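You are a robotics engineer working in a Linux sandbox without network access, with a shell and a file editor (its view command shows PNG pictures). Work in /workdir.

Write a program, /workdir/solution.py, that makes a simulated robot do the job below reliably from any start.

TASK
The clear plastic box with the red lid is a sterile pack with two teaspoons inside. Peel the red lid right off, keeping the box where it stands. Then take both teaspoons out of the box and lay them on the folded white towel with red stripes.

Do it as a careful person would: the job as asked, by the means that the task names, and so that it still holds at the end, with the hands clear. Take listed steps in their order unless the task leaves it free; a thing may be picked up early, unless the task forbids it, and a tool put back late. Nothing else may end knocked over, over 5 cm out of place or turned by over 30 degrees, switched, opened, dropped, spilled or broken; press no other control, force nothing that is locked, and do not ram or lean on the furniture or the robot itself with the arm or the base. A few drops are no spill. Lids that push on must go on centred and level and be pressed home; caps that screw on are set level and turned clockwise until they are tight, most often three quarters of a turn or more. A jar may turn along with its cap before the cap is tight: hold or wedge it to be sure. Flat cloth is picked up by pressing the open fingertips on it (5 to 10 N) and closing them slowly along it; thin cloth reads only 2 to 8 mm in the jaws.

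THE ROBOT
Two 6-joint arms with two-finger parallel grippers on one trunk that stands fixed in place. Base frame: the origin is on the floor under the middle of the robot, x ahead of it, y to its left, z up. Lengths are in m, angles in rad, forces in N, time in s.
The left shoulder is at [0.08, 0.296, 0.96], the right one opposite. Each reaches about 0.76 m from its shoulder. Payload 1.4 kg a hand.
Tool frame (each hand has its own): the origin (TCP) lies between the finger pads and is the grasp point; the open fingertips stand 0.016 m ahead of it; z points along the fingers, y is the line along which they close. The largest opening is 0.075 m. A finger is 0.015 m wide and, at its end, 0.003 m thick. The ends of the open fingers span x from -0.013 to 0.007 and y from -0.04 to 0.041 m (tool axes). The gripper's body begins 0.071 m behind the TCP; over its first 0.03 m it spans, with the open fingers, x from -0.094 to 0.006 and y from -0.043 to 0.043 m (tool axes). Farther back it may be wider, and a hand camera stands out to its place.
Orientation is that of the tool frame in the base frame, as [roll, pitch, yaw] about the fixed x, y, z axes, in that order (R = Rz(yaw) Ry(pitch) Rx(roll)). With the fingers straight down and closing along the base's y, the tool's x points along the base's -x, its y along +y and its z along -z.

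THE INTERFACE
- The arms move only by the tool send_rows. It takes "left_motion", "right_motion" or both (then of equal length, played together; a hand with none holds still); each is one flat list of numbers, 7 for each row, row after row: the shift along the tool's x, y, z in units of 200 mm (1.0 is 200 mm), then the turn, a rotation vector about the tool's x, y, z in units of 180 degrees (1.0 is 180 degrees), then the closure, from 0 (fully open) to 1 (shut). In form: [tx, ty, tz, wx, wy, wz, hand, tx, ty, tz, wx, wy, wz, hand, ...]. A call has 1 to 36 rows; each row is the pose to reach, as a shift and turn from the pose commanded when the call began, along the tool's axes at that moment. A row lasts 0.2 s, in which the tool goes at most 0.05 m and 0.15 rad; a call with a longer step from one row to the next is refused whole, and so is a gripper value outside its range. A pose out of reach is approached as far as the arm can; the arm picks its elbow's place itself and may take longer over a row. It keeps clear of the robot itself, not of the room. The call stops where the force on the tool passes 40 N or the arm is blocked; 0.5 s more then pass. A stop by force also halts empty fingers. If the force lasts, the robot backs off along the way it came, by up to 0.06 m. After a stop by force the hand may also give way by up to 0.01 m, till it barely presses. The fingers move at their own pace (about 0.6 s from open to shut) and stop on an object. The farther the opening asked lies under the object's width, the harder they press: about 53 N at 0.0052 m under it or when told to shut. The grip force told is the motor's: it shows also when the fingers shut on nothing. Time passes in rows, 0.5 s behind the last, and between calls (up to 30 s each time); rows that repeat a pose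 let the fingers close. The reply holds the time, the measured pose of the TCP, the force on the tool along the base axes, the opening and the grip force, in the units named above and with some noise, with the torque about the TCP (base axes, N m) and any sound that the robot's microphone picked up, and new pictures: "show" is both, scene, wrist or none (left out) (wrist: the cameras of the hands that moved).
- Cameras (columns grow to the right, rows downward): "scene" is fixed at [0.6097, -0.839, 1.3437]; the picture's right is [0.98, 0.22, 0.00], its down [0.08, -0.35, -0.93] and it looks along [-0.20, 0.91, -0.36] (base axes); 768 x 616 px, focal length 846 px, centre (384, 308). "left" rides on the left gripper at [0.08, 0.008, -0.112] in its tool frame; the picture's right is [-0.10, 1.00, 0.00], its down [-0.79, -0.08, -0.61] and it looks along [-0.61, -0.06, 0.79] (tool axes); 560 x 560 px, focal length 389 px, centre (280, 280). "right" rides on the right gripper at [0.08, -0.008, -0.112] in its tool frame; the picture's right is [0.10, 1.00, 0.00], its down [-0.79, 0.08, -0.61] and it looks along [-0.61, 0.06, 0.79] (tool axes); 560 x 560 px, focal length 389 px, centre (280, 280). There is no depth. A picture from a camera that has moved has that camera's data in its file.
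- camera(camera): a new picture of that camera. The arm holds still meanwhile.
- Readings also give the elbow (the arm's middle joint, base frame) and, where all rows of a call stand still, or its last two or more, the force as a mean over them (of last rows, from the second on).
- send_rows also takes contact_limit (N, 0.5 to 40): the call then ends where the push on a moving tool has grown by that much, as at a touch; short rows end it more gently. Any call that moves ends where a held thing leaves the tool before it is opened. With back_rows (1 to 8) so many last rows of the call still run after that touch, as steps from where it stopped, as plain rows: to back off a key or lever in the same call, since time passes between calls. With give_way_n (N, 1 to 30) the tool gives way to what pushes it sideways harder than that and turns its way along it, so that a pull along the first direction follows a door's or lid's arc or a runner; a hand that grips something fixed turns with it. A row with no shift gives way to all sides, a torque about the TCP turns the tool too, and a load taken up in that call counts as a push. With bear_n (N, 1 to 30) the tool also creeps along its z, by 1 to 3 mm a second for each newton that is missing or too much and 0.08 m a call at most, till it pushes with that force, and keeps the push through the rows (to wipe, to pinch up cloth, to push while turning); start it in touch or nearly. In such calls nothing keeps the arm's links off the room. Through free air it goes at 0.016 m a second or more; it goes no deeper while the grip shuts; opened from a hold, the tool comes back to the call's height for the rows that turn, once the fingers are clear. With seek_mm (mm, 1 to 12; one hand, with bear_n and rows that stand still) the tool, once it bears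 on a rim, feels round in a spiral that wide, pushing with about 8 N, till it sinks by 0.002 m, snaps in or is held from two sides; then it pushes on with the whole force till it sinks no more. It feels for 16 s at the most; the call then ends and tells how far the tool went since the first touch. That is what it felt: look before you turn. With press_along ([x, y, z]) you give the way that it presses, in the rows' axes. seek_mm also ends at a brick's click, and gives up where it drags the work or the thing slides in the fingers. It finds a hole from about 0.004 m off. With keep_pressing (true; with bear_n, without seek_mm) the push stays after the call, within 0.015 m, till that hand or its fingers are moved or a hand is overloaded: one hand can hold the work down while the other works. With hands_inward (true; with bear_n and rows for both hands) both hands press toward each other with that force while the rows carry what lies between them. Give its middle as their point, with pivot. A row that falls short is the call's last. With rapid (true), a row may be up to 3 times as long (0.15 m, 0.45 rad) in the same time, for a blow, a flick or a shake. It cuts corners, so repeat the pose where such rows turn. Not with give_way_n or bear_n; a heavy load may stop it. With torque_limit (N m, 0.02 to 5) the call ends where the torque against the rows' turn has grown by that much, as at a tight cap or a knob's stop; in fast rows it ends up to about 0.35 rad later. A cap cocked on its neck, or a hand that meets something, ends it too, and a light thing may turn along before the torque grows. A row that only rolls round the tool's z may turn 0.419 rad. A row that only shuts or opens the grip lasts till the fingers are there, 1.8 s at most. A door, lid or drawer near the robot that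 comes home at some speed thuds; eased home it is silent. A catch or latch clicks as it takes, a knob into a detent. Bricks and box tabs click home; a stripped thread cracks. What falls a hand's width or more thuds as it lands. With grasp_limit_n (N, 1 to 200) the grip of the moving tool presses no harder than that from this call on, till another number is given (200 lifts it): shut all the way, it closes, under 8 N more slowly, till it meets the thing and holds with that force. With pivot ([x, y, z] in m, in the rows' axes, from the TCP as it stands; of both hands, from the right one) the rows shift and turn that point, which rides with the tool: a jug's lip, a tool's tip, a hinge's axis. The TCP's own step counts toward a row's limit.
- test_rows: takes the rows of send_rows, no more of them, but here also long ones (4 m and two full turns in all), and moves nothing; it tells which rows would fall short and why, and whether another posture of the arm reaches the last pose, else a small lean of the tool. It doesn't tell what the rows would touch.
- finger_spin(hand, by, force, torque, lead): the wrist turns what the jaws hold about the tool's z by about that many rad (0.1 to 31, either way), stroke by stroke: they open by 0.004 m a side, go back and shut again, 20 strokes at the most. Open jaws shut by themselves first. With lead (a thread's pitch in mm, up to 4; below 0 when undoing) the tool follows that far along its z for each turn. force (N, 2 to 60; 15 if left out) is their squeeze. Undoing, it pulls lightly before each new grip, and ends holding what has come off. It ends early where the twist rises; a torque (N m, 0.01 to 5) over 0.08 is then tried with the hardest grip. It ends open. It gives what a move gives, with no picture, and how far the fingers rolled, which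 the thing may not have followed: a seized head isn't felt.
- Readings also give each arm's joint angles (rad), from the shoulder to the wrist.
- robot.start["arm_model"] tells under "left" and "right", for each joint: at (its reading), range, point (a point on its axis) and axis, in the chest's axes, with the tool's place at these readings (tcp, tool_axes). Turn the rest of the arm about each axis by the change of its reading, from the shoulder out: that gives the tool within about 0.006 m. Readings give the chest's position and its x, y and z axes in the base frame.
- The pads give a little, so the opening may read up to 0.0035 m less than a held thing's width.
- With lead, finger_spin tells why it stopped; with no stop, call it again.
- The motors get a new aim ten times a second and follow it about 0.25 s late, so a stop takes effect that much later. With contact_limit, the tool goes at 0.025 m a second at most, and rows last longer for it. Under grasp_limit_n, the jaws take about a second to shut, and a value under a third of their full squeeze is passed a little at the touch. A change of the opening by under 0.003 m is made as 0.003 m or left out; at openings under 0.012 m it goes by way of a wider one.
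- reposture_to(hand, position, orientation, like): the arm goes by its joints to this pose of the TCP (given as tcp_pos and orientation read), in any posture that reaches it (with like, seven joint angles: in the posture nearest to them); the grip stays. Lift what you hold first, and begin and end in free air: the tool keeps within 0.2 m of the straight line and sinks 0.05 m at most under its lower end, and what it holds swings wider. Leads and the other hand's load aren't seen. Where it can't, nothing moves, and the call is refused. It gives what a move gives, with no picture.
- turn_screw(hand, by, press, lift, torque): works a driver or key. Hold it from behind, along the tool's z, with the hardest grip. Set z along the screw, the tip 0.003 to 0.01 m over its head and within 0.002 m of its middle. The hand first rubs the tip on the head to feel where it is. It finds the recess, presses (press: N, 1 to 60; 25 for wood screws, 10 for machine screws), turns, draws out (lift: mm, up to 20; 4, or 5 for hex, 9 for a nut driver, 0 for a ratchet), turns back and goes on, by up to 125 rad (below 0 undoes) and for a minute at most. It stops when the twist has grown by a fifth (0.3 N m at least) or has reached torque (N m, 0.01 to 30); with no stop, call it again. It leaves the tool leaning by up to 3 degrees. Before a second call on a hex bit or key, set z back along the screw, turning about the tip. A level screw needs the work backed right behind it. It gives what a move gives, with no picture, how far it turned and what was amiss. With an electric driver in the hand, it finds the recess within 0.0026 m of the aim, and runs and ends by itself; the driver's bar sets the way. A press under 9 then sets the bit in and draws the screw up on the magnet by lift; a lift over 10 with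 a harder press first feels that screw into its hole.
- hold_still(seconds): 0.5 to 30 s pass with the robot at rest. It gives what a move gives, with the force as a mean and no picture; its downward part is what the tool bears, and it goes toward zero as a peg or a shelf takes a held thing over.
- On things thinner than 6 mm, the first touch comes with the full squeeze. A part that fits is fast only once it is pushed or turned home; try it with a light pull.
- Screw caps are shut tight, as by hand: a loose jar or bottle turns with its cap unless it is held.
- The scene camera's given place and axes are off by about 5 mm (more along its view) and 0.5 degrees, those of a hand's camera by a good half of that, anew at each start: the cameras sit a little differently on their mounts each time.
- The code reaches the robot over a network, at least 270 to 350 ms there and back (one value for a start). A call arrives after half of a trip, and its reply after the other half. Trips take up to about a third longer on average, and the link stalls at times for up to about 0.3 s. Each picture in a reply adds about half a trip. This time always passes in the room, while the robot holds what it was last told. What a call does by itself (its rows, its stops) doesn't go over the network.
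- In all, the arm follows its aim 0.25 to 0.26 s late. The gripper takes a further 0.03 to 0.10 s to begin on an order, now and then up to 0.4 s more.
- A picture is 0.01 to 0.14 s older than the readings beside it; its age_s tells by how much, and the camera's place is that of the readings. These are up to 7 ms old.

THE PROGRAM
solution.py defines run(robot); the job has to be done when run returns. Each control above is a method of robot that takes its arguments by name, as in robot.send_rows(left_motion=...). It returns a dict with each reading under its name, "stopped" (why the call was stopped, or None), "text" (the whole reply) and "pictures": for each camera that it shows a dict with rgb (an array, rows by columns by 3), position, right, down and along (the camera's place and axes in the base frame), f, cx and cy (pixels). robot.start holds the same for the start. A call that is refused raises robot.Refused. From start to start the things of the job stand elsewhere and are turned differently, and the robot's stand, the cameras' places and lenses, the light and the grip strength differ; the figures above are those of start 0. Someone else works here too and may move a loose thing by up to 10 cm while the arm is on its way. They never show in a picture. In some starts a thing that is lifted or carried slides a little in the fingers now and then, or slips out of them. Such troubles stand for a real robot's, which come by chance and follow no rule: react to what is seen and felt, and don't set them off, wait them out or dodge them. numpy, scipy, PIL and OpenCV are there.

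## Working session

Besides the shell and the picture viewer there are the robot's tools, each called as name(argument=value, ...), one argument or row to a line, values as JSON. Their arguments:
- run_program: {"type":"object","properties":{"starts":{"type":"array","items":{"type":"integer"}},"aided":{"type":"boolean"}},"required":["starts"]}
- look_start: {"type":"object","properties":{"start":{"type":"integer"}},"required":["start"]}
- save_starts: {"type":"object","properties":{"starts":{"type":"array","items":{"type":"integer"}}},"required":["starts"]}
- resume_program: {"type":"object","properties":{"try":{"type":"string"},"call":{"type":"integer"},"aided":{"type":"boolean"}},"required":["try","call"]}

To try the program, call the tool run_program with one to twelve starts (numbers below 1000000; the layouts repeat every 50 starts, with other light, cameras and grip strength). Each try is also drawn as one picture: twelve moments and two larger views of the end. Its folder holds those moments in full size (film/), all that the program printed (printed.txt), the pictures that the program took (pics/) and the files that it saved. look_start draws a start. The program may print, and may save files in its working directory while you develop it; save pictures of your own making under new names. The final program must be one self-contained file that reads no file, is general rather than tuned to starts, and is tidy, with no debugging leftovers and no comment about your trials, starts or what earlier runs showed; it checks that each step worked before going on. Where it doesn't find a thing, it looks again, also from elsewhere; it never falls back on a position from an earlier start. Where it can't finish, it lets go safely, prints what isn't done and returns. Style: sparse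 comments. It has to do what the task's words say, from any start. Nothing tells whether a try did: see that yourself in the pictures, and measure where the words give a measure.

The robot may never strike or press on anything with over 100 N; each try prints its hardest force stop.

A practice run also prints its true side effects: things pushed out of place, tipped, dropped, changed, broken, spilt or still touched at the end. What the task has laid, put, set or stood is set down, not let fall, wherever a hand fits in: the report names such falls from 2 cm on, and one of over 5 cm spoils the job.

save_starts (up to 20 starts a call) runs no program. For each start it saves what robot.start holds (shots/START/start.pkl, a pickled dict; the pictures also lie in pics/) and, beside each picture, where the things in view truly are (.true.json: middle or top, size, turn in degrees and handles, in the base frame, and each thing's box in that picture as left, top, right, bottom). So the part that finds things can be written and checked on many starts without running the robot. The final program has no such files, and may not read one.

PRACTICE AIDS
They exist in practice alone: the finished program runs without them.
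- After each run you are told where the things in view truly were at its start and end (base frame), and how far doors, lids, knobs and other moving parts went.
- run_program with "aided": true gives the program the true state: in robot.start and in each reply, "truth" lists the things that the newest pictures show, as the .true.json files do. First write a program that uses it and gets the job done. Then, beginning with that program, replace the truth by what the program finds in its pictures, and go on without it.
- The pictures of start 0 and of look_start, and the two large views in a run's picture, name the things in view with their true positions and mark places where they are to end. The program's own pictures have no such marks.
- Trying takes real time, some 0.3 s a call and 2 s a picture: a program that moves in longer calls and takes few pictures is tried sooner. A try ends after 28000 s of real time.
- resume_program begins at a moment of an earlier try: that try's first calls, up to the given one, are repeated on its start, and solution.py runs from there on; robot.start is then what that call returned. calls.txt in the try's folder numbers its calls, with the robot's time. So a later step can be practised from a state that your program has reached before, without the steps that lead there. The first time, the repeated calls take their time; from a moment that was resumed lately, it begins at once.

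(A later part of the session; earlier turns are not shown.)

```bash
cd /workdir && cat lg.sh; cat dev/dbg.py; ./lg.sh runs/036_start3 200 | tail -110
```

```text
#!/bin/bash
sed 's/teaspoon[^;]*\(; \|$\)//g; s/towel[^;]*\(; \|$\)//; s/ off=.*//' $1/log.txt | grep -v 'T: *$' | tr -s ' ' | tail -${2:-30} | cut -c1-${3:-150}


# ---- development only ----
import builtins, traceback, pickle, os, copy
np.set_printoptions(precision=1, suppress=True, linewidth=200)
_log = open('log.txt', 'w')
def log(*a):
    builtins.print(*a, file=_log); _log.flush()
def print(*a):
    builtins.print(*a); log('PRINT', *a)
_S = dict(n=0, told={}, states={}, rig=None)
def _truth(reply):
    k = 0
    for t in reply.get('truth') or []:
        if t['name'] in ('lid', 'food box', 'teaspoon', 'folded tea towel') and (t['centre'][2] > 0.8 or t['centre'][2] < 0.5):
            s = f"{t['name'].split()[-1]} {t['centre']} y{t['yaw']:.0f} t{t['tilt']}"
            if s not in _S['told'].get('last', ()): k += 1; yield s
def _state(g):
    return dict(mean=g.belief.mean.copy(), cov=g.belief.cov.copy(), arms=[(a.aim.copy(), a.opening) for a in g.arms],
                extra={k: copy.deepcopy(v) for k, v in g.__dict__.items() if k not in ('robot', 'reply', 'belief', 'left', 'right', 'arms', 'ground')})
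def _note(self, reply):
    _S['n'] += 1; _S['rig'] = self
    new = list(_truth(reply)); _S['told']['last'] = (list(_S['told'].get('last', ())) + new)[-12:]
    _S['new'] = new; _S['truth'] = reply.get('truth')
_take = Rig.take
def take(self, reply):
    _note(self, reply); _take(self, reply)
Rig.take = take
def picture(self, name):
    _S['states'][_S['n']] = _state(self)
    reply = self.robot.camera(camera=name); _note(self, reply); p = reply['pictures'][name]
    _S.setdefault('pics', []).append(dict(n=_S['n'], name=name, C=self.camera(name, p), box=self.box(), truth=reply.get('truth'), at=[a.at() for a in self.arms], width=[a.width for a in self.arms],
                                          q=[a.q for a in self.arms], pic=p, why=traceback.extract_stack()[-2].name))
    if name != 'scene':
        a = self.left if name == 'left' else self.right
        d = np.linalg.norm((a.chain(a.q)[0] @ a.mount)[:3, 3] - p['position']) * 1000
        if d > 1.6: log(f'      camera crept {d:.1f}')
    if _S['new']: log('      T:', '; '.join(_S['new']))
    return p
Rig.picture = picture
_send = Rig.send
def send(self, plans, **kw):
    _S['states'][_S['n']] = _state(self)
    ok = _send(self, plans, **kw); r = self.reply; Bi = np.linalg.inv(self.box())
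    who = [f.name for f in traceback.extract_stack()[-4:-1]]
    for a in plans:
        T = Bi @ a.at()
        log(f"#{_S['n']} [{r['time']:.1f}] {who[-2]}/{who[-1]} {a.name[0].upper()} tip={(T[:3,3]+TIP*T[:3,2])*1000} dip={-np.degrees(np.arcsin(T[2,2])):.0f} lead={twist(a.at(), a.at(a.aim))[:3]*1000} F={a.force} w={a.width*1000:.1f} g={r[a.name+'_grasp_force']:.0f} {(r['stopped'] or '')[:90]}")
    for l in r['text'].split('\n'):
        if l.startswith('heard'): log('     ', l)
    if _S['new']: log('      T:', '; '.join(_S['new']))
    return ok
Rig.send = send
_see = Rig.see_lid
def see_lid(self, name, pic):
    before = self.box(); ok = _see(self, name, pic); a = self.left if name == 'left' else self.right
    log(f"   see_lid {name} {ok} share={self.share:.2f} chi={self.belief.chi:.1f} box={self.belief.mean[:2]*1000} {np.degrees(self.belief.mean[2]):.1f} off={np.degrees(a.errors()[0])} sh={a.errors()[1]*1000} m={a.errors()[2][:3]*1000}")
    return ok
Rig.see_lid = see_lid
_tips = Rig.see_fingertips
def see_fingertips(self, arm, pic):
    ok = _tips(self, arm, pic); log('   tips', arm.name, ok, arm.errors()[2][:3] * 1000); return ok
Rig.see_fingertips = see_fingertips
def _rel(job, spot):
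    out = []
    for t in _S['truth'] or []:
        if t['name'] == 'teaspoon' and t['centre'][2] > 0.85:
            D = np.linalg.inv(place(*t['centre'][:2], np.radians(t['yaw']))) @ place(*spot)
            out.append((np.linalg.norm(D[:2, 3]) + abs(yaw_of(D)) * 0.05, f"d={D[0,3]*1000:.0f},{D[1,3]*1000:.0f},{np.degrees(yaw_of(D)):.0f}"))
    return min(out)[1] if out and min(out)[0] < 0.04 else 'F'
if hasattr(Job, 'spoons_in'):
    _sp = Job.spoons_in
    def spoons_in(self, arm, pic, xy, half):
        r = _sp(self, arm, pic, xy, half)
        _S['pics'][-1].update(xy=xy, half=half, towel=self.towel, lid=self.lid)
        log('   spoons', arm.name, '|'.join(f' {s:.2f} {p[:2]*1000} {np.degrees(wrapped(p[2])):.0f} {_rel(self, p)} ' for s, p in self.found[:3])); return r
    Job.spoons_in = spoons_in
    _tk = Job.take_spoon
    def take_spoon(self, spot):
        r = _tk(self, spot); log('   take', r and (r[0].name, *r[1:]), f'refit {self.refit[0]:.2f}', self.refit[1] * [1000, 1000, 57]); return r
    Job.take_spoon = take_spoon
_tw = Job.see_towel
def see_towel(self, name, pic):
    r = _tw(self, name, pic); log('   see_towel', name, r, f'{self.score:.2f}', self.towel[:2, 3] * 1000 if r else '', f'{np.degrees(yaw_of(self.towel)):.0f}' if r else ''); return r
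Job.see_towel = see_towel
def variant():
    f = '/workdir/dev/variant.txt'; v = open(f).read().split()
    open(f, 'w').write(' '.join(v[1:] or v)); return v[0]
def restore(cls, robot, folder, call):
    st = pickle.load(open(f'/workdir/runs/{folder}/state.pkl', 'rb'))
    now = robot.start; robot.start = {**st['start'], **now}
    g = cls(robot); s = st['states'][call]
    g.belief.mean, g.belief.cov = s['mean'], s['cov']; g.__dict__.update(s['extra'])
    for a, (aim, opening) in zip(g.arms, s['arms']): a.aim, a.opening = aim, opening
    _S['n'] = call
    return g
_run = run
def run(robot):
    try:
        _run(robot)
    except Exception:
        log(traceback.format_exc()); builtins.print(traceback.format_exc()[-400:])
    if _S['rig']:
        _S['states'][_S['n']] = _state(_S['rig'])
        pickle.dump(dict(states=_S['states'], pics=_S.get('pics'), start={k: v for k, v in robot.start.items() if k != 'pictures'}), open('state.pkl', 'wb'))
 spoons right 0.29 [ 468.6 -290.2] -25 F | 0.23 [ 413.5 -130.2] -123 F | 0.23 [ 455.6 -104.2] 162 F 
#68 [121.4] look_at/move R tip=[ -98.4 -195.7 149.3] dip=67 lead=[-1.1 2.2 -3.2] F=[-8. -5.2 -6.8] w=74.9 g=0 
 spoons right 0.42 [430.5 92. ] -126 F | 0.41 [411.9 87.2] 63 d=-22,-3,-4 | 0.26 [595.7 -62.3] -106 F 
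#70 [126.5] park/move R tip=[-213.8 -505.9 156.4] dip=60 lead=[ 0.8 -0.2 -0.2] F=[-1.7 3.1 -4.4] w=74.9 g=0 
#71 [129.1] look_at/move L tip=[-114.2 42.9 149.1] dip=68 lead=[ 1.8 1.7 -1.8] F=[-5.7 1.3 -4.4] w=74.9 g=0 
 spoons left 0.49 [418.7 101.8] 61 d=-5,-3,-6 | 0.41 [433.8 93.8] 56 d=-4,-3,-4 | 0.30 [673.7 170.3] 41 F 
#73 [135.5] take_spoon/move L tip=[-162. -82.6 98.9] dip=56 lead=[-1.4 1.4 -1. ] F=[-1.8 1.8 -1.1] w=18.0 g=0 
#75 [139.0] take_spoon/move L tip=[-122.8 -10.6 33.4] dip=54 lead=[ 0.1 3.3 -4.6] F=[-2.6 2.1 -1.1] w=18.0 g=0 
#76 [141.0] take_spoon/move L tip=[-124.2 -9.6 7.9] dip=54 lead=[ 2. 3.2 -7.7] F=[-3.3 2.5 1.1] w=18.0 g=0 
#77 [143.0] take_spoon/jaws L tip=[-123.4 -9.1 7.9] dip=54 lead=[ 0.1 3.5 -7.6] F=[ 1.5 -2.4 3.6] w=4.7 g=24 
 T: box [0.424, 0.106, 0.93] y58 t0; 
 take ('left', 0, 54) refit 0.57 [ 7.7 12.8 3.2]
#78 [145.2] carry_spoon/move L tip=[-122.3 -10.4 61.7] dip=54 lead=[0.4 2.4 7. ] F=[-0.3 0.6 -2.1] w=4.7 g=24 
#79 [150.0] carry_spoon/move L tip=[-128.6 -310.5 67.2] dip=45 lead=[-2.3 -0.7 -5.3] F=[-4.2 5.6 -2. ] w=4.7 g=24 
 T: box [0.453, -0.036, 0.93] y41 t0; 
 see_
#81 [152.8] carry_spoon/move L tip=[ -97.7 -359.7 63.4] dip=39 lead=[ -1.4 -0.1 -18.7] F=[-1.5 1.3 1.7] w=4.7 g=24 
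#82 [155.5] carry_spoon/move L tip=[ -91. -363.7 28.7] dip=40 lead=[ -2.2 8.1 -14. ] F=[-0.8 0.8 2.9] w=4.3 g=24 
#83 [156.9] lay_spoon/jaws L tip=[ -92.5 -362.2 26.9] dip=41 lead=[ 1.4 3.5 -1.5] F=[-0.4 0.9 2.9] w=17.6 g=0 
 T: lid [0.658, -0.082, 0.918] y-99 t0
#84 [158.7] lay_spoon/move L tip=[-100.2 -351.9 27.4] dip=44 lead=[ 0. 1.7 23.1] F=[ 2.5 -2.9 1.3] w=17.6 g=0 
#85 [160.3] look_at/move L tip=[-101.8 -350.6 92.7] dip=39 lead=[-43.3 87.2 38.2] F=[ 1.2 -1.6 -2.7] w=17.6 g=0 
 camera crept 1.8
 see_
 spoons left 0.40 [ 478. -294.] -10 F | 0.37 [ 452.9 -268.8] 1 F | 0.25 [ 496.4 -270.4] 129 F 
#87 [167.4] park/move L tip=[-222.1 243.4 147.3] dip=58 lead=[7.3 3.1 9.2] F=[-1.2 -1.9 -2.9] w=17.6 g=0 
#88 [169.8] look_at/move R tip=[-138.2 -350.1 153.9] dip=72 lead=[ 1.2 0. -2.1] F=[-2. -1.4 -1.5] w=74.9 g=0 
 see_
 spoons right 0.61 [ 443.8 -220.2] -50 d=-1,-5,-2 | 0.26 [ 458. -109.4] 160 F | 0.24 [ 405.3 -155.2] 70 F 
#90 [174.2] park/move R tip=[-213.7 -505.9 156.8] dip=60 lead=[-3.4 1.7 -1. ] F=[ 3. -1.4 1. ] w=74.9 g=0 
#91 [177.0] look_at/move L tip=[-73. 10.4 151.3] dip=63 lead=[ 1.8 -0. -8.8] F=[1.6 0.4 1.7] w=17.6 g=0 
 spoons left 0.39 [599.4 -53.2] 88 F | 0.27 [523.8 13.5] -130 F | 0.22 [663.9 186.9] -115 F 
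#93 [181.8] look_at/move L tip=[-159.3 -269.9 135.8] dip=51 lead=[ -2. 0.4 -12.2] F=[-1.7 3.6 -0.4] w=17.6 g=0 
 spoons left 0.48 [ 462.2 -236.9] -50 d=24,-2,-2 | 0.36 [ 492.1 -265.4] -42 F | 0.23 [ 437.8 -205.6] 124 F 
#95 [185.9] look_at/move L tip=[-113.7 -127.8 130.5] dip=61 lead=[-4.7 0.9 8.6] F=[ 6.2 -5.5 3.8] w=17.6 g=0 
 spoons left 0.47 [469.2 -44.4] 38 d=6,-7,-5 | 0.27 [ 490.7 -112. ] -21 F | 0.26 [555.4 27.4] -33 F 
#97 [190.9] take_spoon/move L tip=[-140.3 -190.1 96.4] dip=51 lead=[ 1.1 -4.1 -4.8] F=[-2.6 3.3 -0.9] w=17.6 g=0 
#99 [194.2] take_spoon/move L tip=[ -74.5 -163.1 32.8] dip=52 lead=[ 0.3 -0.9 4.9] F=[ 6.2 -7.9 1.6] w=17.6 g=0 
#100 [196.2] take_spoon/move L tip=[ -75.9 -165.2 12. ] dip=52 lead=[-1.6 -2.1 -4.7] F=[ 4.2 -4.7 4. ] w=17.6 g=1 
#101 [198.5] take_spoon/jaws L tip=[ -74.6 -165.8 11.9] dip=52 lead=[-2.8 -1.5 -4.5] F=[-0.8 -0.7 0.3] w=4.7 g=18 
 T: box [0.455, -0.038, 0.93] y40 t0; 
 take ('left', 0, 54) refit 0.51 [2.4 4.9 0.4]
#102 [200.7] carry_spoon/move L tip=[ -75.2 -166.1 66.5] dip=52 lead=[-1.2 -1.7 -6.2] F=[-2.3 3.8 -1.3] w=4.7 g=19 
#103 [204.7] carry_spoon/move L tip=[ -92.7 -289.4 66.5] dip=44 lead=[-1.2 -3. -4.7] F=[-4.7 5.6 -2.7] w=1.8 g=17 
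 T: box [0.462, -0.108, 0.94] y-16 t18; 
 see_
#105 [207.1] carry_spoon/move L tip=[ -64. -328.3 64.7] dip=40 lead=[ -3.7 -4.4 -17.6] F=[-2.4 2.5 1.5] w=1.8 g=17 
 T: box [0.455, -0.134, 0.945] y-11 t32; 
#106 [209.9] carry_spoon/move L tip=[ -56.1 -337.2 52.1] dip=38 lead=[-13.2 6.6 -31.6] F=[-3. 2.8 4.3] w=1.8 g=17 
 T: box [0.453, -0.143, 0.947] y-10 t41; lid [0.658, -0.082, 0.918] y-99 t0
#107 [211.2] lay_spoon/jaws L tip=[ -57.3 -337.7 50.6] dip=39 lead=[-3.2 -2.4 -4.3] F=[-2.5 3. 4.7] w=17.6 g=0 
 T: box [0.456, -0.14, 0.946] y-12 t38; 
#108 [212.8] lay_spoon/move L tip=[ -71.9 -318.6 49.2] dip=44 lead=[ 0.3 -2.2 10.1] F=[-3. 2.4 2.9] w=17.6 g=0 
 T: box [0.45, -0.127, 0.947] y-17 t40; 
#109 [213.9] look_at/move L tip=[ -74.2 -316.3 43.3] dip=45 lead=[-76.1 60.5 84.6] F=[-2.8 3.1 2.3] w=17.6 g=0 
 T: box [0.45, -0.126, 0.947] y-18 t41; 
 see_
 spoons left 0.35 [ 422. -235.2] -113 F | 0.34 [ 429.9 -238.2] -105 F | 0.31 [ 538.2 -171.8] 142 F 
#111 [221.0] park/move L tip=[-210.3 248.7 154. ] dip=63 lead=[-5.4 -1.3 1.8] F=[-2.8 -1.7 -3.1] w=17.6 g=0 
 T: box [0.458, -0.112, 0.93] y-27 t0; 
#112 [223.4] look_at/move R tip=[-135.4 -346.5 153.5] dip=72 lead=[ 0.5 -0. -1.7] F=[-4.2 -2.1 -4.4] w=74.9 g=0 
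 see_
 spoons right 0.61 [ 464.4 -190.9] -37 d=-1,1,-3 | 0.49 [ 454.4 -275.6] -33 d=2,-2,-0 | 0.32 [ 459.2 -192.4] 159 F 
#114 [227.8] look_at/move R tip=[-131. -362.2 154. ] dip=72 lead=[ 1.6 -1.2 -2.2] F=[-3.5 -0.4 -3.2] w=74.9 g=0 
 see_
 spoons right 0.53 [ 453. -277.1] -34 d=1,-4,-1 | 0.50 [ 462.9 -196.2] -33 d=1,-5,1 
#116 [232.8] park/move R tip=[-214.8 -505.8 156.7] dip=60 lead=[ 2. -0.4 -0.4] F=[-2. 3. -3.8] w=74.9 g=0 
#117 [237.2] look_at/move L tip=[-163.3 -302. 110.8] dip=51 lead=[-0.7 -2.7 4.6] F=[ 0.7 -3.6 1.3] w=17.6 g=0 
 camera crept 2.2
 spoons left 0.39 [ 425.2 -239.8] -35 F | 0.32 [ 472.3 -240.5] 86 F | 0.31 [ 641. -211.2] -130 F 
#119 [241.3] look_at/move L tip=[-110.4 -149.8 142.4] dip=59 lead=[-3.6 1.1 2.7] F=[ 4.1 -3.8 2.3] w=17.6 g=0 
 spoons left 0.37 [ 466.4 -197. ] -20 d=4,-3,14 | 0.32 [603.5 -53.5] -106 F | 0.29 [ 462.5 -157.9] -4 F 
#121 [245.5] look_at/move L tip=[-71.5 16.8 145.3] dip=64 lead=[ 1.1 -2.3 -2.2] F=[-1.8 0.5 -2.1] w=17.6 g=0 
 spoons left 0.27 [585. -53.8] 81 F | 0.23 [659. 190.6] -113 F | 0.22 [630.8 297.9] -16 F 
#123 [250.7] look_at/move L tip=[-164.3 -303.7 126.1] dip=48 lead=[ 1. -1.2 -10.2] F=[ 5.8 -7.3 3.5] w=17.6 g=0 
 camera crept 2.0
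 spoons left 0.54 [ 481.6 -302.7] -35 F | 0.50 [ 491.3 -211.4] -33 d=33,-1,1 | 0.44 [ 513.5 -331.7] -36 F 
#125 [257.2] park/move L tip=[-219.7 248.9 156.4] dip=60 lead=[ 4.6 -2. -0.2] F=[-1.5 -1.8 -2.5] w=17.6 g=0 
#126 [260.4] take_spoon/move R tip=[ -86.5 -426.8 98.7] dip=54 lead=[ 2.2 1.2 -1.3] F=[-3.7 -1.4 -1.7] w=17.6 g=0 
 take None refit 0.12 [ 2.5 7.6 -9.1]
#128 [264.3] park/move R tip=[-213.2 -506.5 156.7] dip=60 lead=[ 0.3 0.4 -0.4] F=[-2.9 2.2 -4.1] w=17.6 g=0 
#129 [268.7] look_at/move L tip=[-166.6 -305.3 134.2] dip=47 lead=[ 3.2 -0.1 -18. ] F=[ 2.7 -2.3 3.6] w=17.6 g=0 
 camera crept 2.0
 spoons left 0.56 [ 477.3 -298.5] -35 d=33,-9,-2 | 0.48 [ 489. -209.7] -32 d=30,-1,2 | 0.43 [ 509.9 -327.7] -36 F 
#131 [275.2] park/move L tip=[-219. 244.9 155. ] dip=60 lead=[3.9 2. 1.2] F=[-1.3 -1.7 -4. ] w=17.6 g=0 
#132 [278.4] take_spoon/move R tip=[-121.9 -394.7 98.4] dip=54 lead=[ 0.7 1.4 -0.7] F=[ 0.1 -0.7 0. ] w=17.6 g=0 
#134 [281.3] take_spoon/move R tip=[ -78.4 -419.3 50. ] dip=54 lead=[-0.5 0.4 -3.6] F=[-1.9 -0.7 -0.2] w=17.6 g=0 
#135 [283.3] take_spoon/move R tip=[ -76. -419.5 23.1] dip=54 lead=[-3. 1.9 -6.1] F=[4.6 1.2 2.7] w=17.6 g=0 
#136 [285.7] take_spoon/jaws R tip=[ -74.4 -419.3 23.5] dip=53 lead=[-4.5 1.5 -6.4] F=[0.9 0.3 2.1] w=5.0 g=19 
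 take ('right', 0, 54) refit 0.34 [-9.4 12.9 0.5]
#137 [287.7] carry_spoon/move R tip=[ -74.5 -418.9 63.6] dip=53 lead=[0.5 1.8 6.8] F=[-0.4 -0.9 -2.8] w=5.0 g=18 
 T: lid [0.658, -0.082, 0.918] y-99 t0
#138 [290.1] carry_spoon/move R tip=[-122.3 -403.5 62.9] dip=55 lead=[-1.1 -0.1 0.7] F=[3.5 0.5 1.4] w=4.7 g=17 
 see_
#140 [292.2] carry_spoon/move R tip=[ -81.7 -410.8 46.7] dip=54 lead=[ 4.5 -1.1 1.2] F=[-4.4 -0.3 -1.3] w=4.7 g=17 
#141 [294.2] carry_spoon/move R tip=[ -79.8 -409. 25.1] dip=54 lead=[-2.7 0.7 -8.5] F=[-1.4 -1.1 2.3] w=4.7 g=18 
#142 [295.6] lay_spoon/jaws R tip=[ -80.6 -409. 22.5] dip=54 lead=[-1.2 0.7 -4.4] F=[1. 0. 1.4] w=17.6 g=0 
#143 [297.4] lay_spoon/move R tip=[ -87.2 -410.8 54.8] dip=54 lead=[ 0.9 -0.2 6.6] F=[ 0.4 1.6 -2.1] w=17.6 g=0 
 T: box [0.458, -0.112, 0.93] y-27 t0
#144 [300.0] park/move R tip=[-215. -506.1 157.1] dip=60 lead=[0.4 0.8 3.9] F=[-0.6 0.8 -3.4] w=17.6 g=0 
#145 [304.4] look_at/move L tip=[-156.2 -302.6 115.4] dip=49 lead=[ 2.3 -0.4 0.1] F=[ 4. -4.2 2.7] w=17.6 g=0 
 see_
 spoons left 0.43 [ 443.8 -265.9] 17 d=-7,15,12 | 0.33 [ 532.3 -203.1] 167 F | 0.30 [ 496. -256.8] 88 F 
#147 [310.9] park/move L tip=[-217.1 244.1 148.5] dip=60 lead=[2. 2.8 7.8] F=[-2.8 -1.1 -3.3] w=17.6 g=0 
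#148 [313.1] look_at/move R tip=[-141.1 -396.2 152.3] dip=72 lead=[ 1.3 0.3 -0.4] F=[-7. -1.7 -6.2] w=17.6 g=0 
 see_
 spoons right 0.52 [ 450.2 -281.9] 5 d=-2,-2,0 | 0.47 [ 458.4 -189.2] -35 d=-8,-2,-2 | 0.27 [ 445.1 -188.4] 163 F 
#150 [317.4] look_at/move R tip=[-128.7 -363.2 152.4] dip=72 lead=[ 0.8 1.1 -0.7] F=[-4. -1.9 -4.5] w=17.6 g=0 
 see_
 spoons right 0.57 [ 444.7 -282.1] 10 d=-7,-1,5 | 0.47 [ 464.8 -193.2] -33 d=-0,-2,0 | 0.13 [587.6 -97.5] -101 F 
```

```bash
cd /workdir && cat src/a_geo.py src/b_vis.py src/c_spoon.py; ls runs/036_start3
```

```text
"""Peel the lid off the sterile box and lay its two teaspoons on the striped towel."""
from itertools import product

import cv2
import numpy as np
from scipy.ndimage import gaussian_filter, map_coordinates
from scipy.optimize import least_squares
from scipy.spatial.transform import Rotation

COUNTER = 0.9
OPEN = 0.075
TIP = 0.016


class Trouble(Exception):
    pass


# Geometry

def pose(p, R=np.eye(3)):
    T = np.eye(4)
    T[:3, :3], T[:3, 3] = R, p
    return T


def unit(v):
    return np.asarray(v, float) / np.linalg.norm(v)


def spin(w):
    return cv2.Rodrigues(np.asarray(w, float))[0]


def frame(z, x):
    z = unit(z)
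    x = unit(x - z * np.dot(x, z))
    return np.column_stack([x, np.cross(z, x), z])


def twist(A, B):
    """Shift and turn from pose A to pose B."""
    return np.r_[B[:3, 3] - A[:3, 3], Rotation.from_matrix(B[:3, :3] @ A[:3, :3].T).as_rotvec()]


def motion(d):
    return pose(d[:3], spin(d[3:]))


def carry(T, points):
    return np.asarray(points) @ T[:3, :3].T + T[:3, 3]


def place(x, y, yaw=0.0):
    return pose([x, y, COUNTER], spin([0, 0, yaw]))


def yaw_of(T):
    return np.arctan2(T[1, 0], T[0, 0])


def wrapped(angle):
    return (angle + np.pi) % (2 * np.pi) - np.pi


def facing(yaw, dip, roll=0.0):
    """Tool axes for fingers that point along yaw, dipped and rolled (degrees); unrolled, the jaws close level."""
    level = frame([1, 0, 0], [0, 0, -1])
    yaw, dip, roll = np.radians([yaw, dip, roll])
    return spin([0, 0, yaw]) @ spin([0, dip, 0]) @ spin([roll, 0, 0]) @ level


def tips_at(point, R):
    return pose(point - TIP * R[:, 2], R)


def backed(T, back=0.0, up=0.0):
    return pose(T[:3, 3] - back * T[:3, 2] + [0, 0, up], T[:3, :3])


# Pictures

def project(pic, C, points):
    Q = (points - C[:3, 3]) @ C[:3, :3]
    return Q[:, :2] / np.maximum(Q[:, 2:], 0.01) * pic['f'] + [pic['cx'] - 0.5, pic['cy'] - 0.5]


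def redness(rgb):
    r, g, b = cv2.split(cv2.GaussianBlur(rgb.astype(np.float32), (0, 0), 0.7))
    return (r - np.maximum(g, b) - 0.7 * np.maximum(g - b, 0)) / (r + 12)


class TopView:
    """A level grid at height z round a point, onto which pictures are laid."""

    def __init__(self, middle, half, z, cell):
        self.cell = cell
        xs, ys = (m + np.arange(-h, h, cell) for m, h in zip(middle, half))
        self.xy = np.dstack(np.meshgrid(xs, ys))
        self.points = np.column_stack([self.xy.reshape(-1, 2), np.full(xs.size * ys.size, z)])

    def lay(self, pic, C, image):
        uv = project(pic, C, self.points).astype(np.float32).reshape(self.xy.shape)
        return cv2.remap(image, uv[..., 0], uv[..., 1], cv2.INTER_LINEAR)

    def match(self, image, pattern, radius, yaws):
        """Best score and place of a pattern, given as weights over a thing's own x and y."""
        n = int(radius / self.cell)
        X, Y = np.meshgrid(*[np.arange(-n, n + 1) * self.cell] * 2)
        best = (-np.inf, None)
        for yaw in yaws:
            c, s = np.cos(yaw), np.sin(yaw)
            weights = pattern(c * X + s * Y, c * Y - s * X).astype(np.float32)
            _, score, _, (i, j) = cv2.minMaxLoc(cv2.filter2D(image, -1, weights, borderType=cv2.BORDER_CONSTANT))
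            if score > best[0]:
                best = (score, place(*self.xy[j, i], yaw))
        return best


def rounded(x, y, a, b, r):
    """Signed distance from a rounded rectangle."""
    dx, dy = np.abs(x) - a + r, np.abs(y) - b + r
    return np.hypot(np.maximum(dx, 0), np.maximum(dy, 0)) + np.minimum(np.maximum(dx, dy), 0) - r


def outside(T, shape, xy):
    """Signed distance of points from the outline of a thing that lies at T."""
    return rounded(*np.moveaxis((xy - T[:2, 3]) @ T[:2, :2], -1, 0), *shape)


def red_mask(pic):
    return np.clip((redness(pic['rgb']) - 0.15) / 0.25, 0, 1)


# The lid and its box

BOX, BOX_FLOOR, BOX_TOP = (0.081, 0.045, 0.026), 0.004, 0.061
LID = (0.0845, 0.0486, 0.030)
LID_TABS, LID_LOW, LID_TOP = 0.0409, 0.0508, 0.068
LID_MIDDLE = pose([0, 0, 0.06])


def lid_parts():
    a, b, r = LID
    t = np.concatenate([np.linspace(k, k + 1, 7) for k in range(4)]) * np.pi / 2
    corners = np.repeat([(1, 1), (-1, 1), (-1, -1), (1, -1)], 7, axis=0) * [a - r, b - r]
    body = np.vstack([np.column_stack([corners + (r - inset) * np.column_stack([np.cos(t), np.sin(t)]), np.full(28, z)])
                      for inset, z in ((0, LID_LOW), (0, 0.065), (0.0014, 0.0671), (0.0045, LID_TOP))])
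    tab = np.array([(x, y, z) for x in (0.0828, 0.0843) for y in (-0.0247, 0.0247) for z in (LID_TABS, 0.065)])
    return [body, tab, tab * [-1, 1, 1]]


def lid_pattern(x, y):
    d = rounded(x, y, *LID)
    inside, ring = d < -0.004, (d > 0.008) & (d < 0.03)
    return inside / inside.sum() - ring / ring.sum()


def spot_lid(pic, C, top=COUNTER + LID_TOP):
    views = [TopView((0.55, 0.0), (0.35, 0.7), z, 0.004) for z in (top - 0.002, top - 0.016)]
    red = np.minimum(*[view.lay(pic, C, red_mask(pic)) for view in views])
    score, T = views[0].match(red, lid_pattern, 0.12, np.radians(np.arange(-90, 90, 7.5)))
    return T if score > 0.45 else None


def aim_at_lid(pic, C):
    """Turn the camera till the lid's expected silhouette covers the red patch that is most like it."""
    uv = project(pic, C, lid_parts()[0])
    corner, size = uv.min(0) - 16, np.ptp(uv, axis=0) + 32
    if size.max() > 1000:
        return C
    shape = np.zeros((size[::-1] / 2).astype(int), np.float32)
    cv2.fillConvexPoly(shape, cv2.convexHull(((uv - corner) / 2).astype(np.int32)), 1)
    ring = cv2.dilate(shape, np.ones((13, 13))) - shape
    red = cv2.resize(red_mask(pic), None, fx=0.5, fy=0.5, interpolation=cv2.INTER_AREA)
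    score = cv2.filter2D(red, -1, shape / shape.sum() - ring / ring.sum(), borderType=cv2.BORDER_CONSTANT)
    expected, found = (unit([u - pic['cx'], v - pic['cy'], pic['f']])
                       for u, v in (corner + size / 2, 2 * np.array(cv2.minMaxLoc(score)[3])))
    return C @ pose([0, 0, 0], spin(np.cross(found, expected)))


def lid_outline(pic, C):
    """Points on the lid's silhouette, with their outward normals in the picture."""
    hulls = []
    for P in lid_parts():
        uv = project(pic, C, P).astype(np.float32)
        k = cv2.convexHull(uv, returnPoints=False)[:, 0]
        hulls.append((P[k], uv[k]))
    points, normals = [], []
    for P, uv in hulls:
        d = np.roll(uv, -1, 0) - uv
        length = np.linalg.norm(d, axis=1)
        run = np.r_[0, np.cumsum(length)]
        s = np.arange(2, min(run[-1], 4000), 4.0)
        i = np.searchsorted(run, s, 'right') - 1
        t = ((s - run[i]) / length[i])[:, None]
        X = P[i] * (1 - t) + np.roll(P, -1, 0)[i] * t
        q = project(pic, C, X)
        n = np.column_stack([d[i, 1], -d[i, 0]]) / length[i, None]
        n *= np.sign(((q - uv.mean(0)) * n).sum(1))[:, None]
        keep = np.array([all(cv2.pointPolygonTest(other, (float(u), float(v)), False) < 0
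                             for _, other in hulls if other is not uv) for u, v in q + 1.5 * n], bool)
        points.append(X[keep])
        normals.append(n[keep])
    return np.vstack(points), np.vstack(normals)


def red_edges(red, contrast, q, n, reach):
    """Where the red ends along each normal, and whether such an edge was found."""
    s = np.arange(-reach - 2, reach + 2.01, 0.5)
    xy = q[:, None] + s[None, :, None] * n[:, None]
    v, d = (map_coordinates(image, [xy[..., 1], xy[..., 0]], order=1, cval=np.nan) for image in (red, contrast))
    drop = np.nan_to_num(v[:, :-8] - v[:, 8:]) * (v[:, :-8] > 0.22) * (v[:, 8:] < 0.3)
    rows, k = np.arange(len(q)), np.argmax(drop * (1 - 0.5 * (s[4:-4] / reach) ** 2), 1)
    w = d[rows[:, None], k[:, None] + np.arange(9)]
    step = w[:, 0] - w[:, -1]
    part = np.clip((w - w[:, -1:]) / np.maximum(step, 1)[:, None], 0, 1)
    offset = np.nan_to_num(s[k] + 0.5 * (part.sum(1) - 0.5))
    return q + offset[:, None] * n, (drop[rows, k] > 0.18) & (step > 12)


def fit_lid(pic, guess):
    """The share of the outline that fits, the camera's pose in the box's frame and its covariance."""
    rgb = pic['rgb'].astype(np.float32)
    red, contrast = redness(rgb), cv2.GaussianBlur(rgb[..., 0] - rgb[..., 1], (0, 0), 0.7)
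    spread, y = np.array([0.02] * 3 + [0.06] * 3), np.zeros(6)

    def camera(y):
        return LID_MIDDLE @ motion(y * spread) @ np.linalg.inv(LID_MIDDLE) @ guess

    for reach in (16, 11, 7, 4, 3, 3):
        X, n = lid_outline(pic, camera(y))
        edge, found = red_edges(red, contrast, project(pic, camera(y), X), n, reach)
        if found.sum() < 20:
            return 0.0, None, None

        def misfit(y):
            return np.r_[((project(pic, camera(y), X[found]) - edge[found]) * n[found]).sum(1), y]

        fit = least_squares(misfit, y, loss='cauchy', f_scale=max(0.6, reach / 5), max_nfev=15)
        y = fit.x
    J = fit.jac[:-6] / spread
    information = J.T @ J * 60 / found.sum() + np.diag(0.1 / spread ** 2)
    return (np.abs(fit.fun[:-6]) < 1.2).sum() / len(X), camera(y), np.linalg.inv(information)


# The towel

TOWEL = (0.079, 0.082, 0.002)
TOWEL_TOP = 0.017


def towel_pattern(x, y):
    wave = np.cos(2 * np.pi * x / 0.0328) * (np.abs(y) < 0.076)
    stripes, gaps = np.maximum(wave - 0.4, 0) * (np.abs(x) < 0.08), np.maximum(-wave, 0) * (np.abs(x) < 0.066)
    return stripes / stripes.sum() - gaps / gaps.sum()


def spot_towel(pic, C):
    red, z = red_mask(pic), COUNTER + TOWEL_TOP
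    view = TopView((0.55, -0.1), (0.3, 0.55), z, 0.004)
    _, T = view.match(view.lay(pic, C, red), towel_pattern, 0.14, np.radians(np.arange(-90, 90, 5)))
    view = TopView(T[:2, 3], (0.15, 0.15), z, 0.002)
    return view.match(view.lay(pic, C, red), towel_pattern, 0.14, yaw_of(T) + np.radians(np.arange(-4, 5)))


# The open fingertips in the left hand's picture; the right one's is its mirror image

FINGERTIPS = [
    ((0.004, -0.040, 0.008), [(179.6, 239.8), (174.3, 238.4), (171.1, 240.4), (141.8, 281.4), (136.8, 286.9),
                              (117.4, 305.4), (187.3, 305.4), (186.2, 262.4)]),
    ((0.004, 0.040, 0.008), [(380.4, 222.8), (378.3, 247.2), (382.6, 285.4), (434.4, 285.4), (434.4, 271.8),
                             (417.9, 257.8), (388.1, 222.1), (384.3, 220.9)])]


def fingertip_shifts(pic, side):
    """For each fingertip that stands out clearly: its place on the tool and how far it is off in the picture."""
    def peak(a, b, c):
        return 0.5 * (a - c) / min(a - 2 * b + c, -1e-6)

    grey = np.log(pic['rgb'][:, ::side, 0].astype(np.float32) + 8)
    for point, outline in FINGERTIPS:
        outline = np.array(outline)
        u, v = outline[np.argmin(outline[:, 1])].astype(int) - [35, 12]
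        shape = np.ones((56 * 8, 70 * 8), np.float32)
        cv2.fillPoly(shape, [np.round((outline - [u, v] + 0.5) * 8 - 0.5).astype(np.int32)], 0)
        shape = cv2.GaussianBlur(cv2.resize(shape, (70, 56), interpolation=cv2.INTER_AREA), (0, 0), 0.8)
        score = cv2.matchTemplate(grey[v - 25:v + 81, u - 25:u + 95], shape, cv2.TM_CCOEFF_NORMED)
        j, i = np.array(np.unravel_index(score[1:-1, 1:-1].argmax(), (49, 49))) + 1
        if score[j, i] > 0.85:
            shift = [side * (i - 25 + peak(*score[j, i - 1:i + 2])), j - 25 + peak(*score[j - 1:j + 2, i])]
            yield np.array([point]) * [1, side, 1], np.array(shift)


# The counter

def bare_counter(view, pic, C):
    """Where the picture shows the counter's own pale colour."""
    rgb = cv2.medianBlur(view.lay(pic, C, pic['rgb']), 5).astype(np.float32) + 4
    light, tint = rgb.mean(2), np.log(rgb[..., ::2] / rgb[..., 1:2])
    near = (light > 60) & (np.linalg.norm(view.xy - C[:2, 3], axis=2) < 0.45)
    if not near.any():
        return near
    pale = near & (light >= np.median(light[near]))
    return (light > 0.6 * np.median(light[pale])) & (np.abs(tint - np.median(tint[pale], 0)).max(2) < 0.07)


# The spoons; a spoon's place is (x, y, yaw), with the bowl ahead

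BOWL_AT, HANDLE_END = 0.047, -0.07
ABOVE_FINGERS = 212


def spoon_model():
    """Six edges of 16 points (rim, handle's sides, their flanks, beyond the ends), points just ahead, inner points."""
    def rim(t, scale=1.0):
        return np.column_stack([BOWL_AT + 0.022 * scale * np.cos(t), 0.0135 * scale * np.sin(t), 0.008 - 0.002 * np.cos(t)])

    def edge(x, side, out=0.0):
        knots = [HANDLE_END, -0.055, -0.02, 0.01, 0.022]
        return np.column_stack([x, side * (out + np.interp(x, knots, [0.0034, 0.0036, 0.0028, 0.0021, 0.0021])),
                                np.interp(x, knots, [0.002, 0.004, 0.01, 0.0135, 0.013])])

    t, x = (np.arange(16) + 0.5) * np.pi / 8, np.linspace(-0.066, 0.018, 16)
    beyond = np.r_[np.linspace(-0.09, -0.076, 8), np.linspace(0.078, 0.092, 8)]
    edges = [np.vstack([rim(t + 10 * d), *(edge(x + d, side, out) for out in (0, 0.005) for side in (1, -1)),
                        edge(beyond + d, (-1) ** np.arange(16)) * [1, 1, 0.3]]) for d in (0, 0.001)]
    return *edges, np.vstack([rim(t[::2], 0.75), rim(t[1::2], 0.4), edge(x, 0)])


SPOON_EDGES, SPOON_AHEAD, SPOON_INSIDE = spoon_model()


def lying(places, floor, P):
    """Where a spoon's own points are when it lies at each of the places, borne at both ends by the floor."""
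    along = np.column_stack([np.cos(places[:, 2]), np.sin(places[:, 2])])
    bowl, end = (floor(places[:, :2] + x * along) for x in (BOWL_AT, HANDLE_END))
    xy = places[:, None, :2] + P[:, :1] * along[:, None] + P[:, 1:2] * (along[:, None, ::-1] * [-1, 1])
    rise = np.outer(bowl - end, (P[:, 0] - HANDLE_END) / (BOWL_AT - HANDLE_END))
    return np.dstack([xy, P[:, 2] + end[:, None] + rise])


class SpoonFinder:
    """Steel is colourless and glints; edges are kept as complex numbers of twice their normal's angle."""

    def __init__(self, pic, C, floor):
        self.pic, self.C, self.floor = pic, C, floor
        rgb = cv2.GaussianBlur(pic['rgb'][:ABOVE_FINGERS].astype(np.float32), (0, 0), 0.6) + 20
        light, tint = np.log(rgb[..., 0]), np.log(rgb[..., ::2] / rgb[..., 1:2])
        g = (cv2.Sobel(light, -1, 1, 0) + 1j * cv2.Sobel(light, -1, 0, 1)) / 8
        level = 2 * np.median(np.abs(g)) + 1e-3
        colour = np.abs(tint - np.median(tint, (0, 1))).max(2)
        dark = cv2.morphologyEx((rgb.max(2) < 85).astype(np.uint8), cv2.MORPH_OPEN, np.ones((9, 9)))
        self.plain = np.clip((0.3 - colour) / 0.12, 0, 1) * (1 - dark)
        g *= cv2.dilate(dark, np.ones((7, 7))) == 0
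        edges, strong = (g * g / (np.abs(g) ** 2 + (k * level) ** 2) for k in (1, 3))
        self.edges = gaussian_filter(edges, 0.9)
        strong *= cv2.erode(self.plain, np.ones((3, 3)))
        self.glints = gaussian_filter(np.abs(strong), 3) - 0.7 * np.abs(gaussian_filter(strong, 3))

    def pixels(self, places, P):
        return project(self.pic, self.C, lying(places, self.floor, P).reshape(-1, 3)).reshape(len(places), -1, 2)

    def parts(self, places):
        def sample(image, uv):
            u, v = np.moveaxis(np.clip(np.round(uv), -1, np.array(image.shape[::-1])).astype(int), -1, 0)
            return np.pad(image, (0, 1))[v, u].reshape(len(places), -1, 16)

        edges, ahead, inside = (self.pixels(places, P) for P in (SPOON_EDGES, SPOON_AHEAD, SPOON_INSIDE))
        across = np.exp(-2j * np.angle((ahead - edges) @ [1j, -1])).reshape(len(places), -1, 16)
        return np.column_stack([(sample(self.edges, edges) * across).real.mean(2), sample(self.glints, inside)[:, 0].mean(1),
                                sample(self.plain, inside).mean(2)])

    def score(self, places):
        rim, one, other, flank, other_flank, beyond, glints, bowl, handle = self.parts(places).T
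        clutter = np.maximum(flank + other_flank, 0) / 2 + np.maximum(beyond, 0) / 2
        sides = 0.7 * np.minimum(one, other) + 0.3 * np.maximum(one, other)
        return np.prod(np.maximum([rim + 0.2, sides - clutter, glints * 2], 0), 0) ** (1 / 3) * bowl * handle

    def fit(self, bowl, yaw=0.0, spread=180):
        """The score and place of the best spoon with its bowl near a point."""
        for along, across, turns in (([0], np.arange(-8, 9, 1.3), np.arange(-spread, spread, 1.2)),
                                     (np.arange(-12, 13, 2), np.arange(-2, 3), np.arange(-2, 2.1, 0.5)),
                                     (np.arange(-3, 4), np.arange(-1, 1.1, 0.25), np.arange(-1, 1.1, 0.25))):
            a, b, turn = (grid.ravel() for grid in np.meshgrid(along, across, yaw + np.radians(turns)))
            bowls = bowl @ [1, 1j] + (a + 1j * b) * np.exp(1j * turn) / 1000
            middles = bowls - BOWL_AT * np.exp(1j * turn)
            places = np.column_stack([middles.real, middles.imag, turn])
            scores = self.score(places)
            k = scores.argmax()
            bowl, yaw = np.array([bowls[k].real, bowls[k].imag]), turn[k]
        return scores[k], places[k]

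    def search(self, middle, half):
        """Scores and places of the spoons whose bowls lie in a square round a point, best first."""
        view, fits = TopView(middle, (half, half), 0.0, 0.003), []
        view.points[:, 2] = self.floor(view.points[:, :2]) + 0.008
        bowls = gaussian_filter(view.lay(self.pic, self.C, self.glints.astype(np.float32)), 2.5)
        while len(fits) < 12 and bowls.max() > 0.05:
            xy = view.xy.reshape(-1, 2)[bowls.argmax()]
            fits.append(self.fit(xy))
            bowls[np.linalg.norm(view.xy - xy, axis=2) < 0.017] = 0
        found = []
        for score, spot in sorted(fits, key=lambda fit: -fit[0]):
            if all(spoon_gap(bowl_of(spot)[None], other, 0.075) > 0.014 for _, other in found):
                found.append((score, spot))
        return found


def spoon_line(spot, xs):
    return spot[:2] + np.outer(xs, [np.cos(spot[2]), np.sin(spot[2])])


def bowl_of(spot):
    return spoon_line(spot, [BOWL_AT])[0]


def spoon_gap(points, spot, length=0.06):
    """The least distance of the points from a spoon's axis."""
    return np.linalg.norm(points[:, None] - spoon_line(spot, np.linspace(-0.07, length, 30)), axis=2).min()


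def same_spoon(a, b):
    D = np.linalg.inv(place(*a)) @ place(*b)
    return abs(D[0, 3]) < 0.035 and abs(D[1, 3]) < 0.016 and abs(yaw_of(D)) < 0.35
calls.txt
film
film.png
log.txt
pics
printed.txt
solution.py
state.pkl
```

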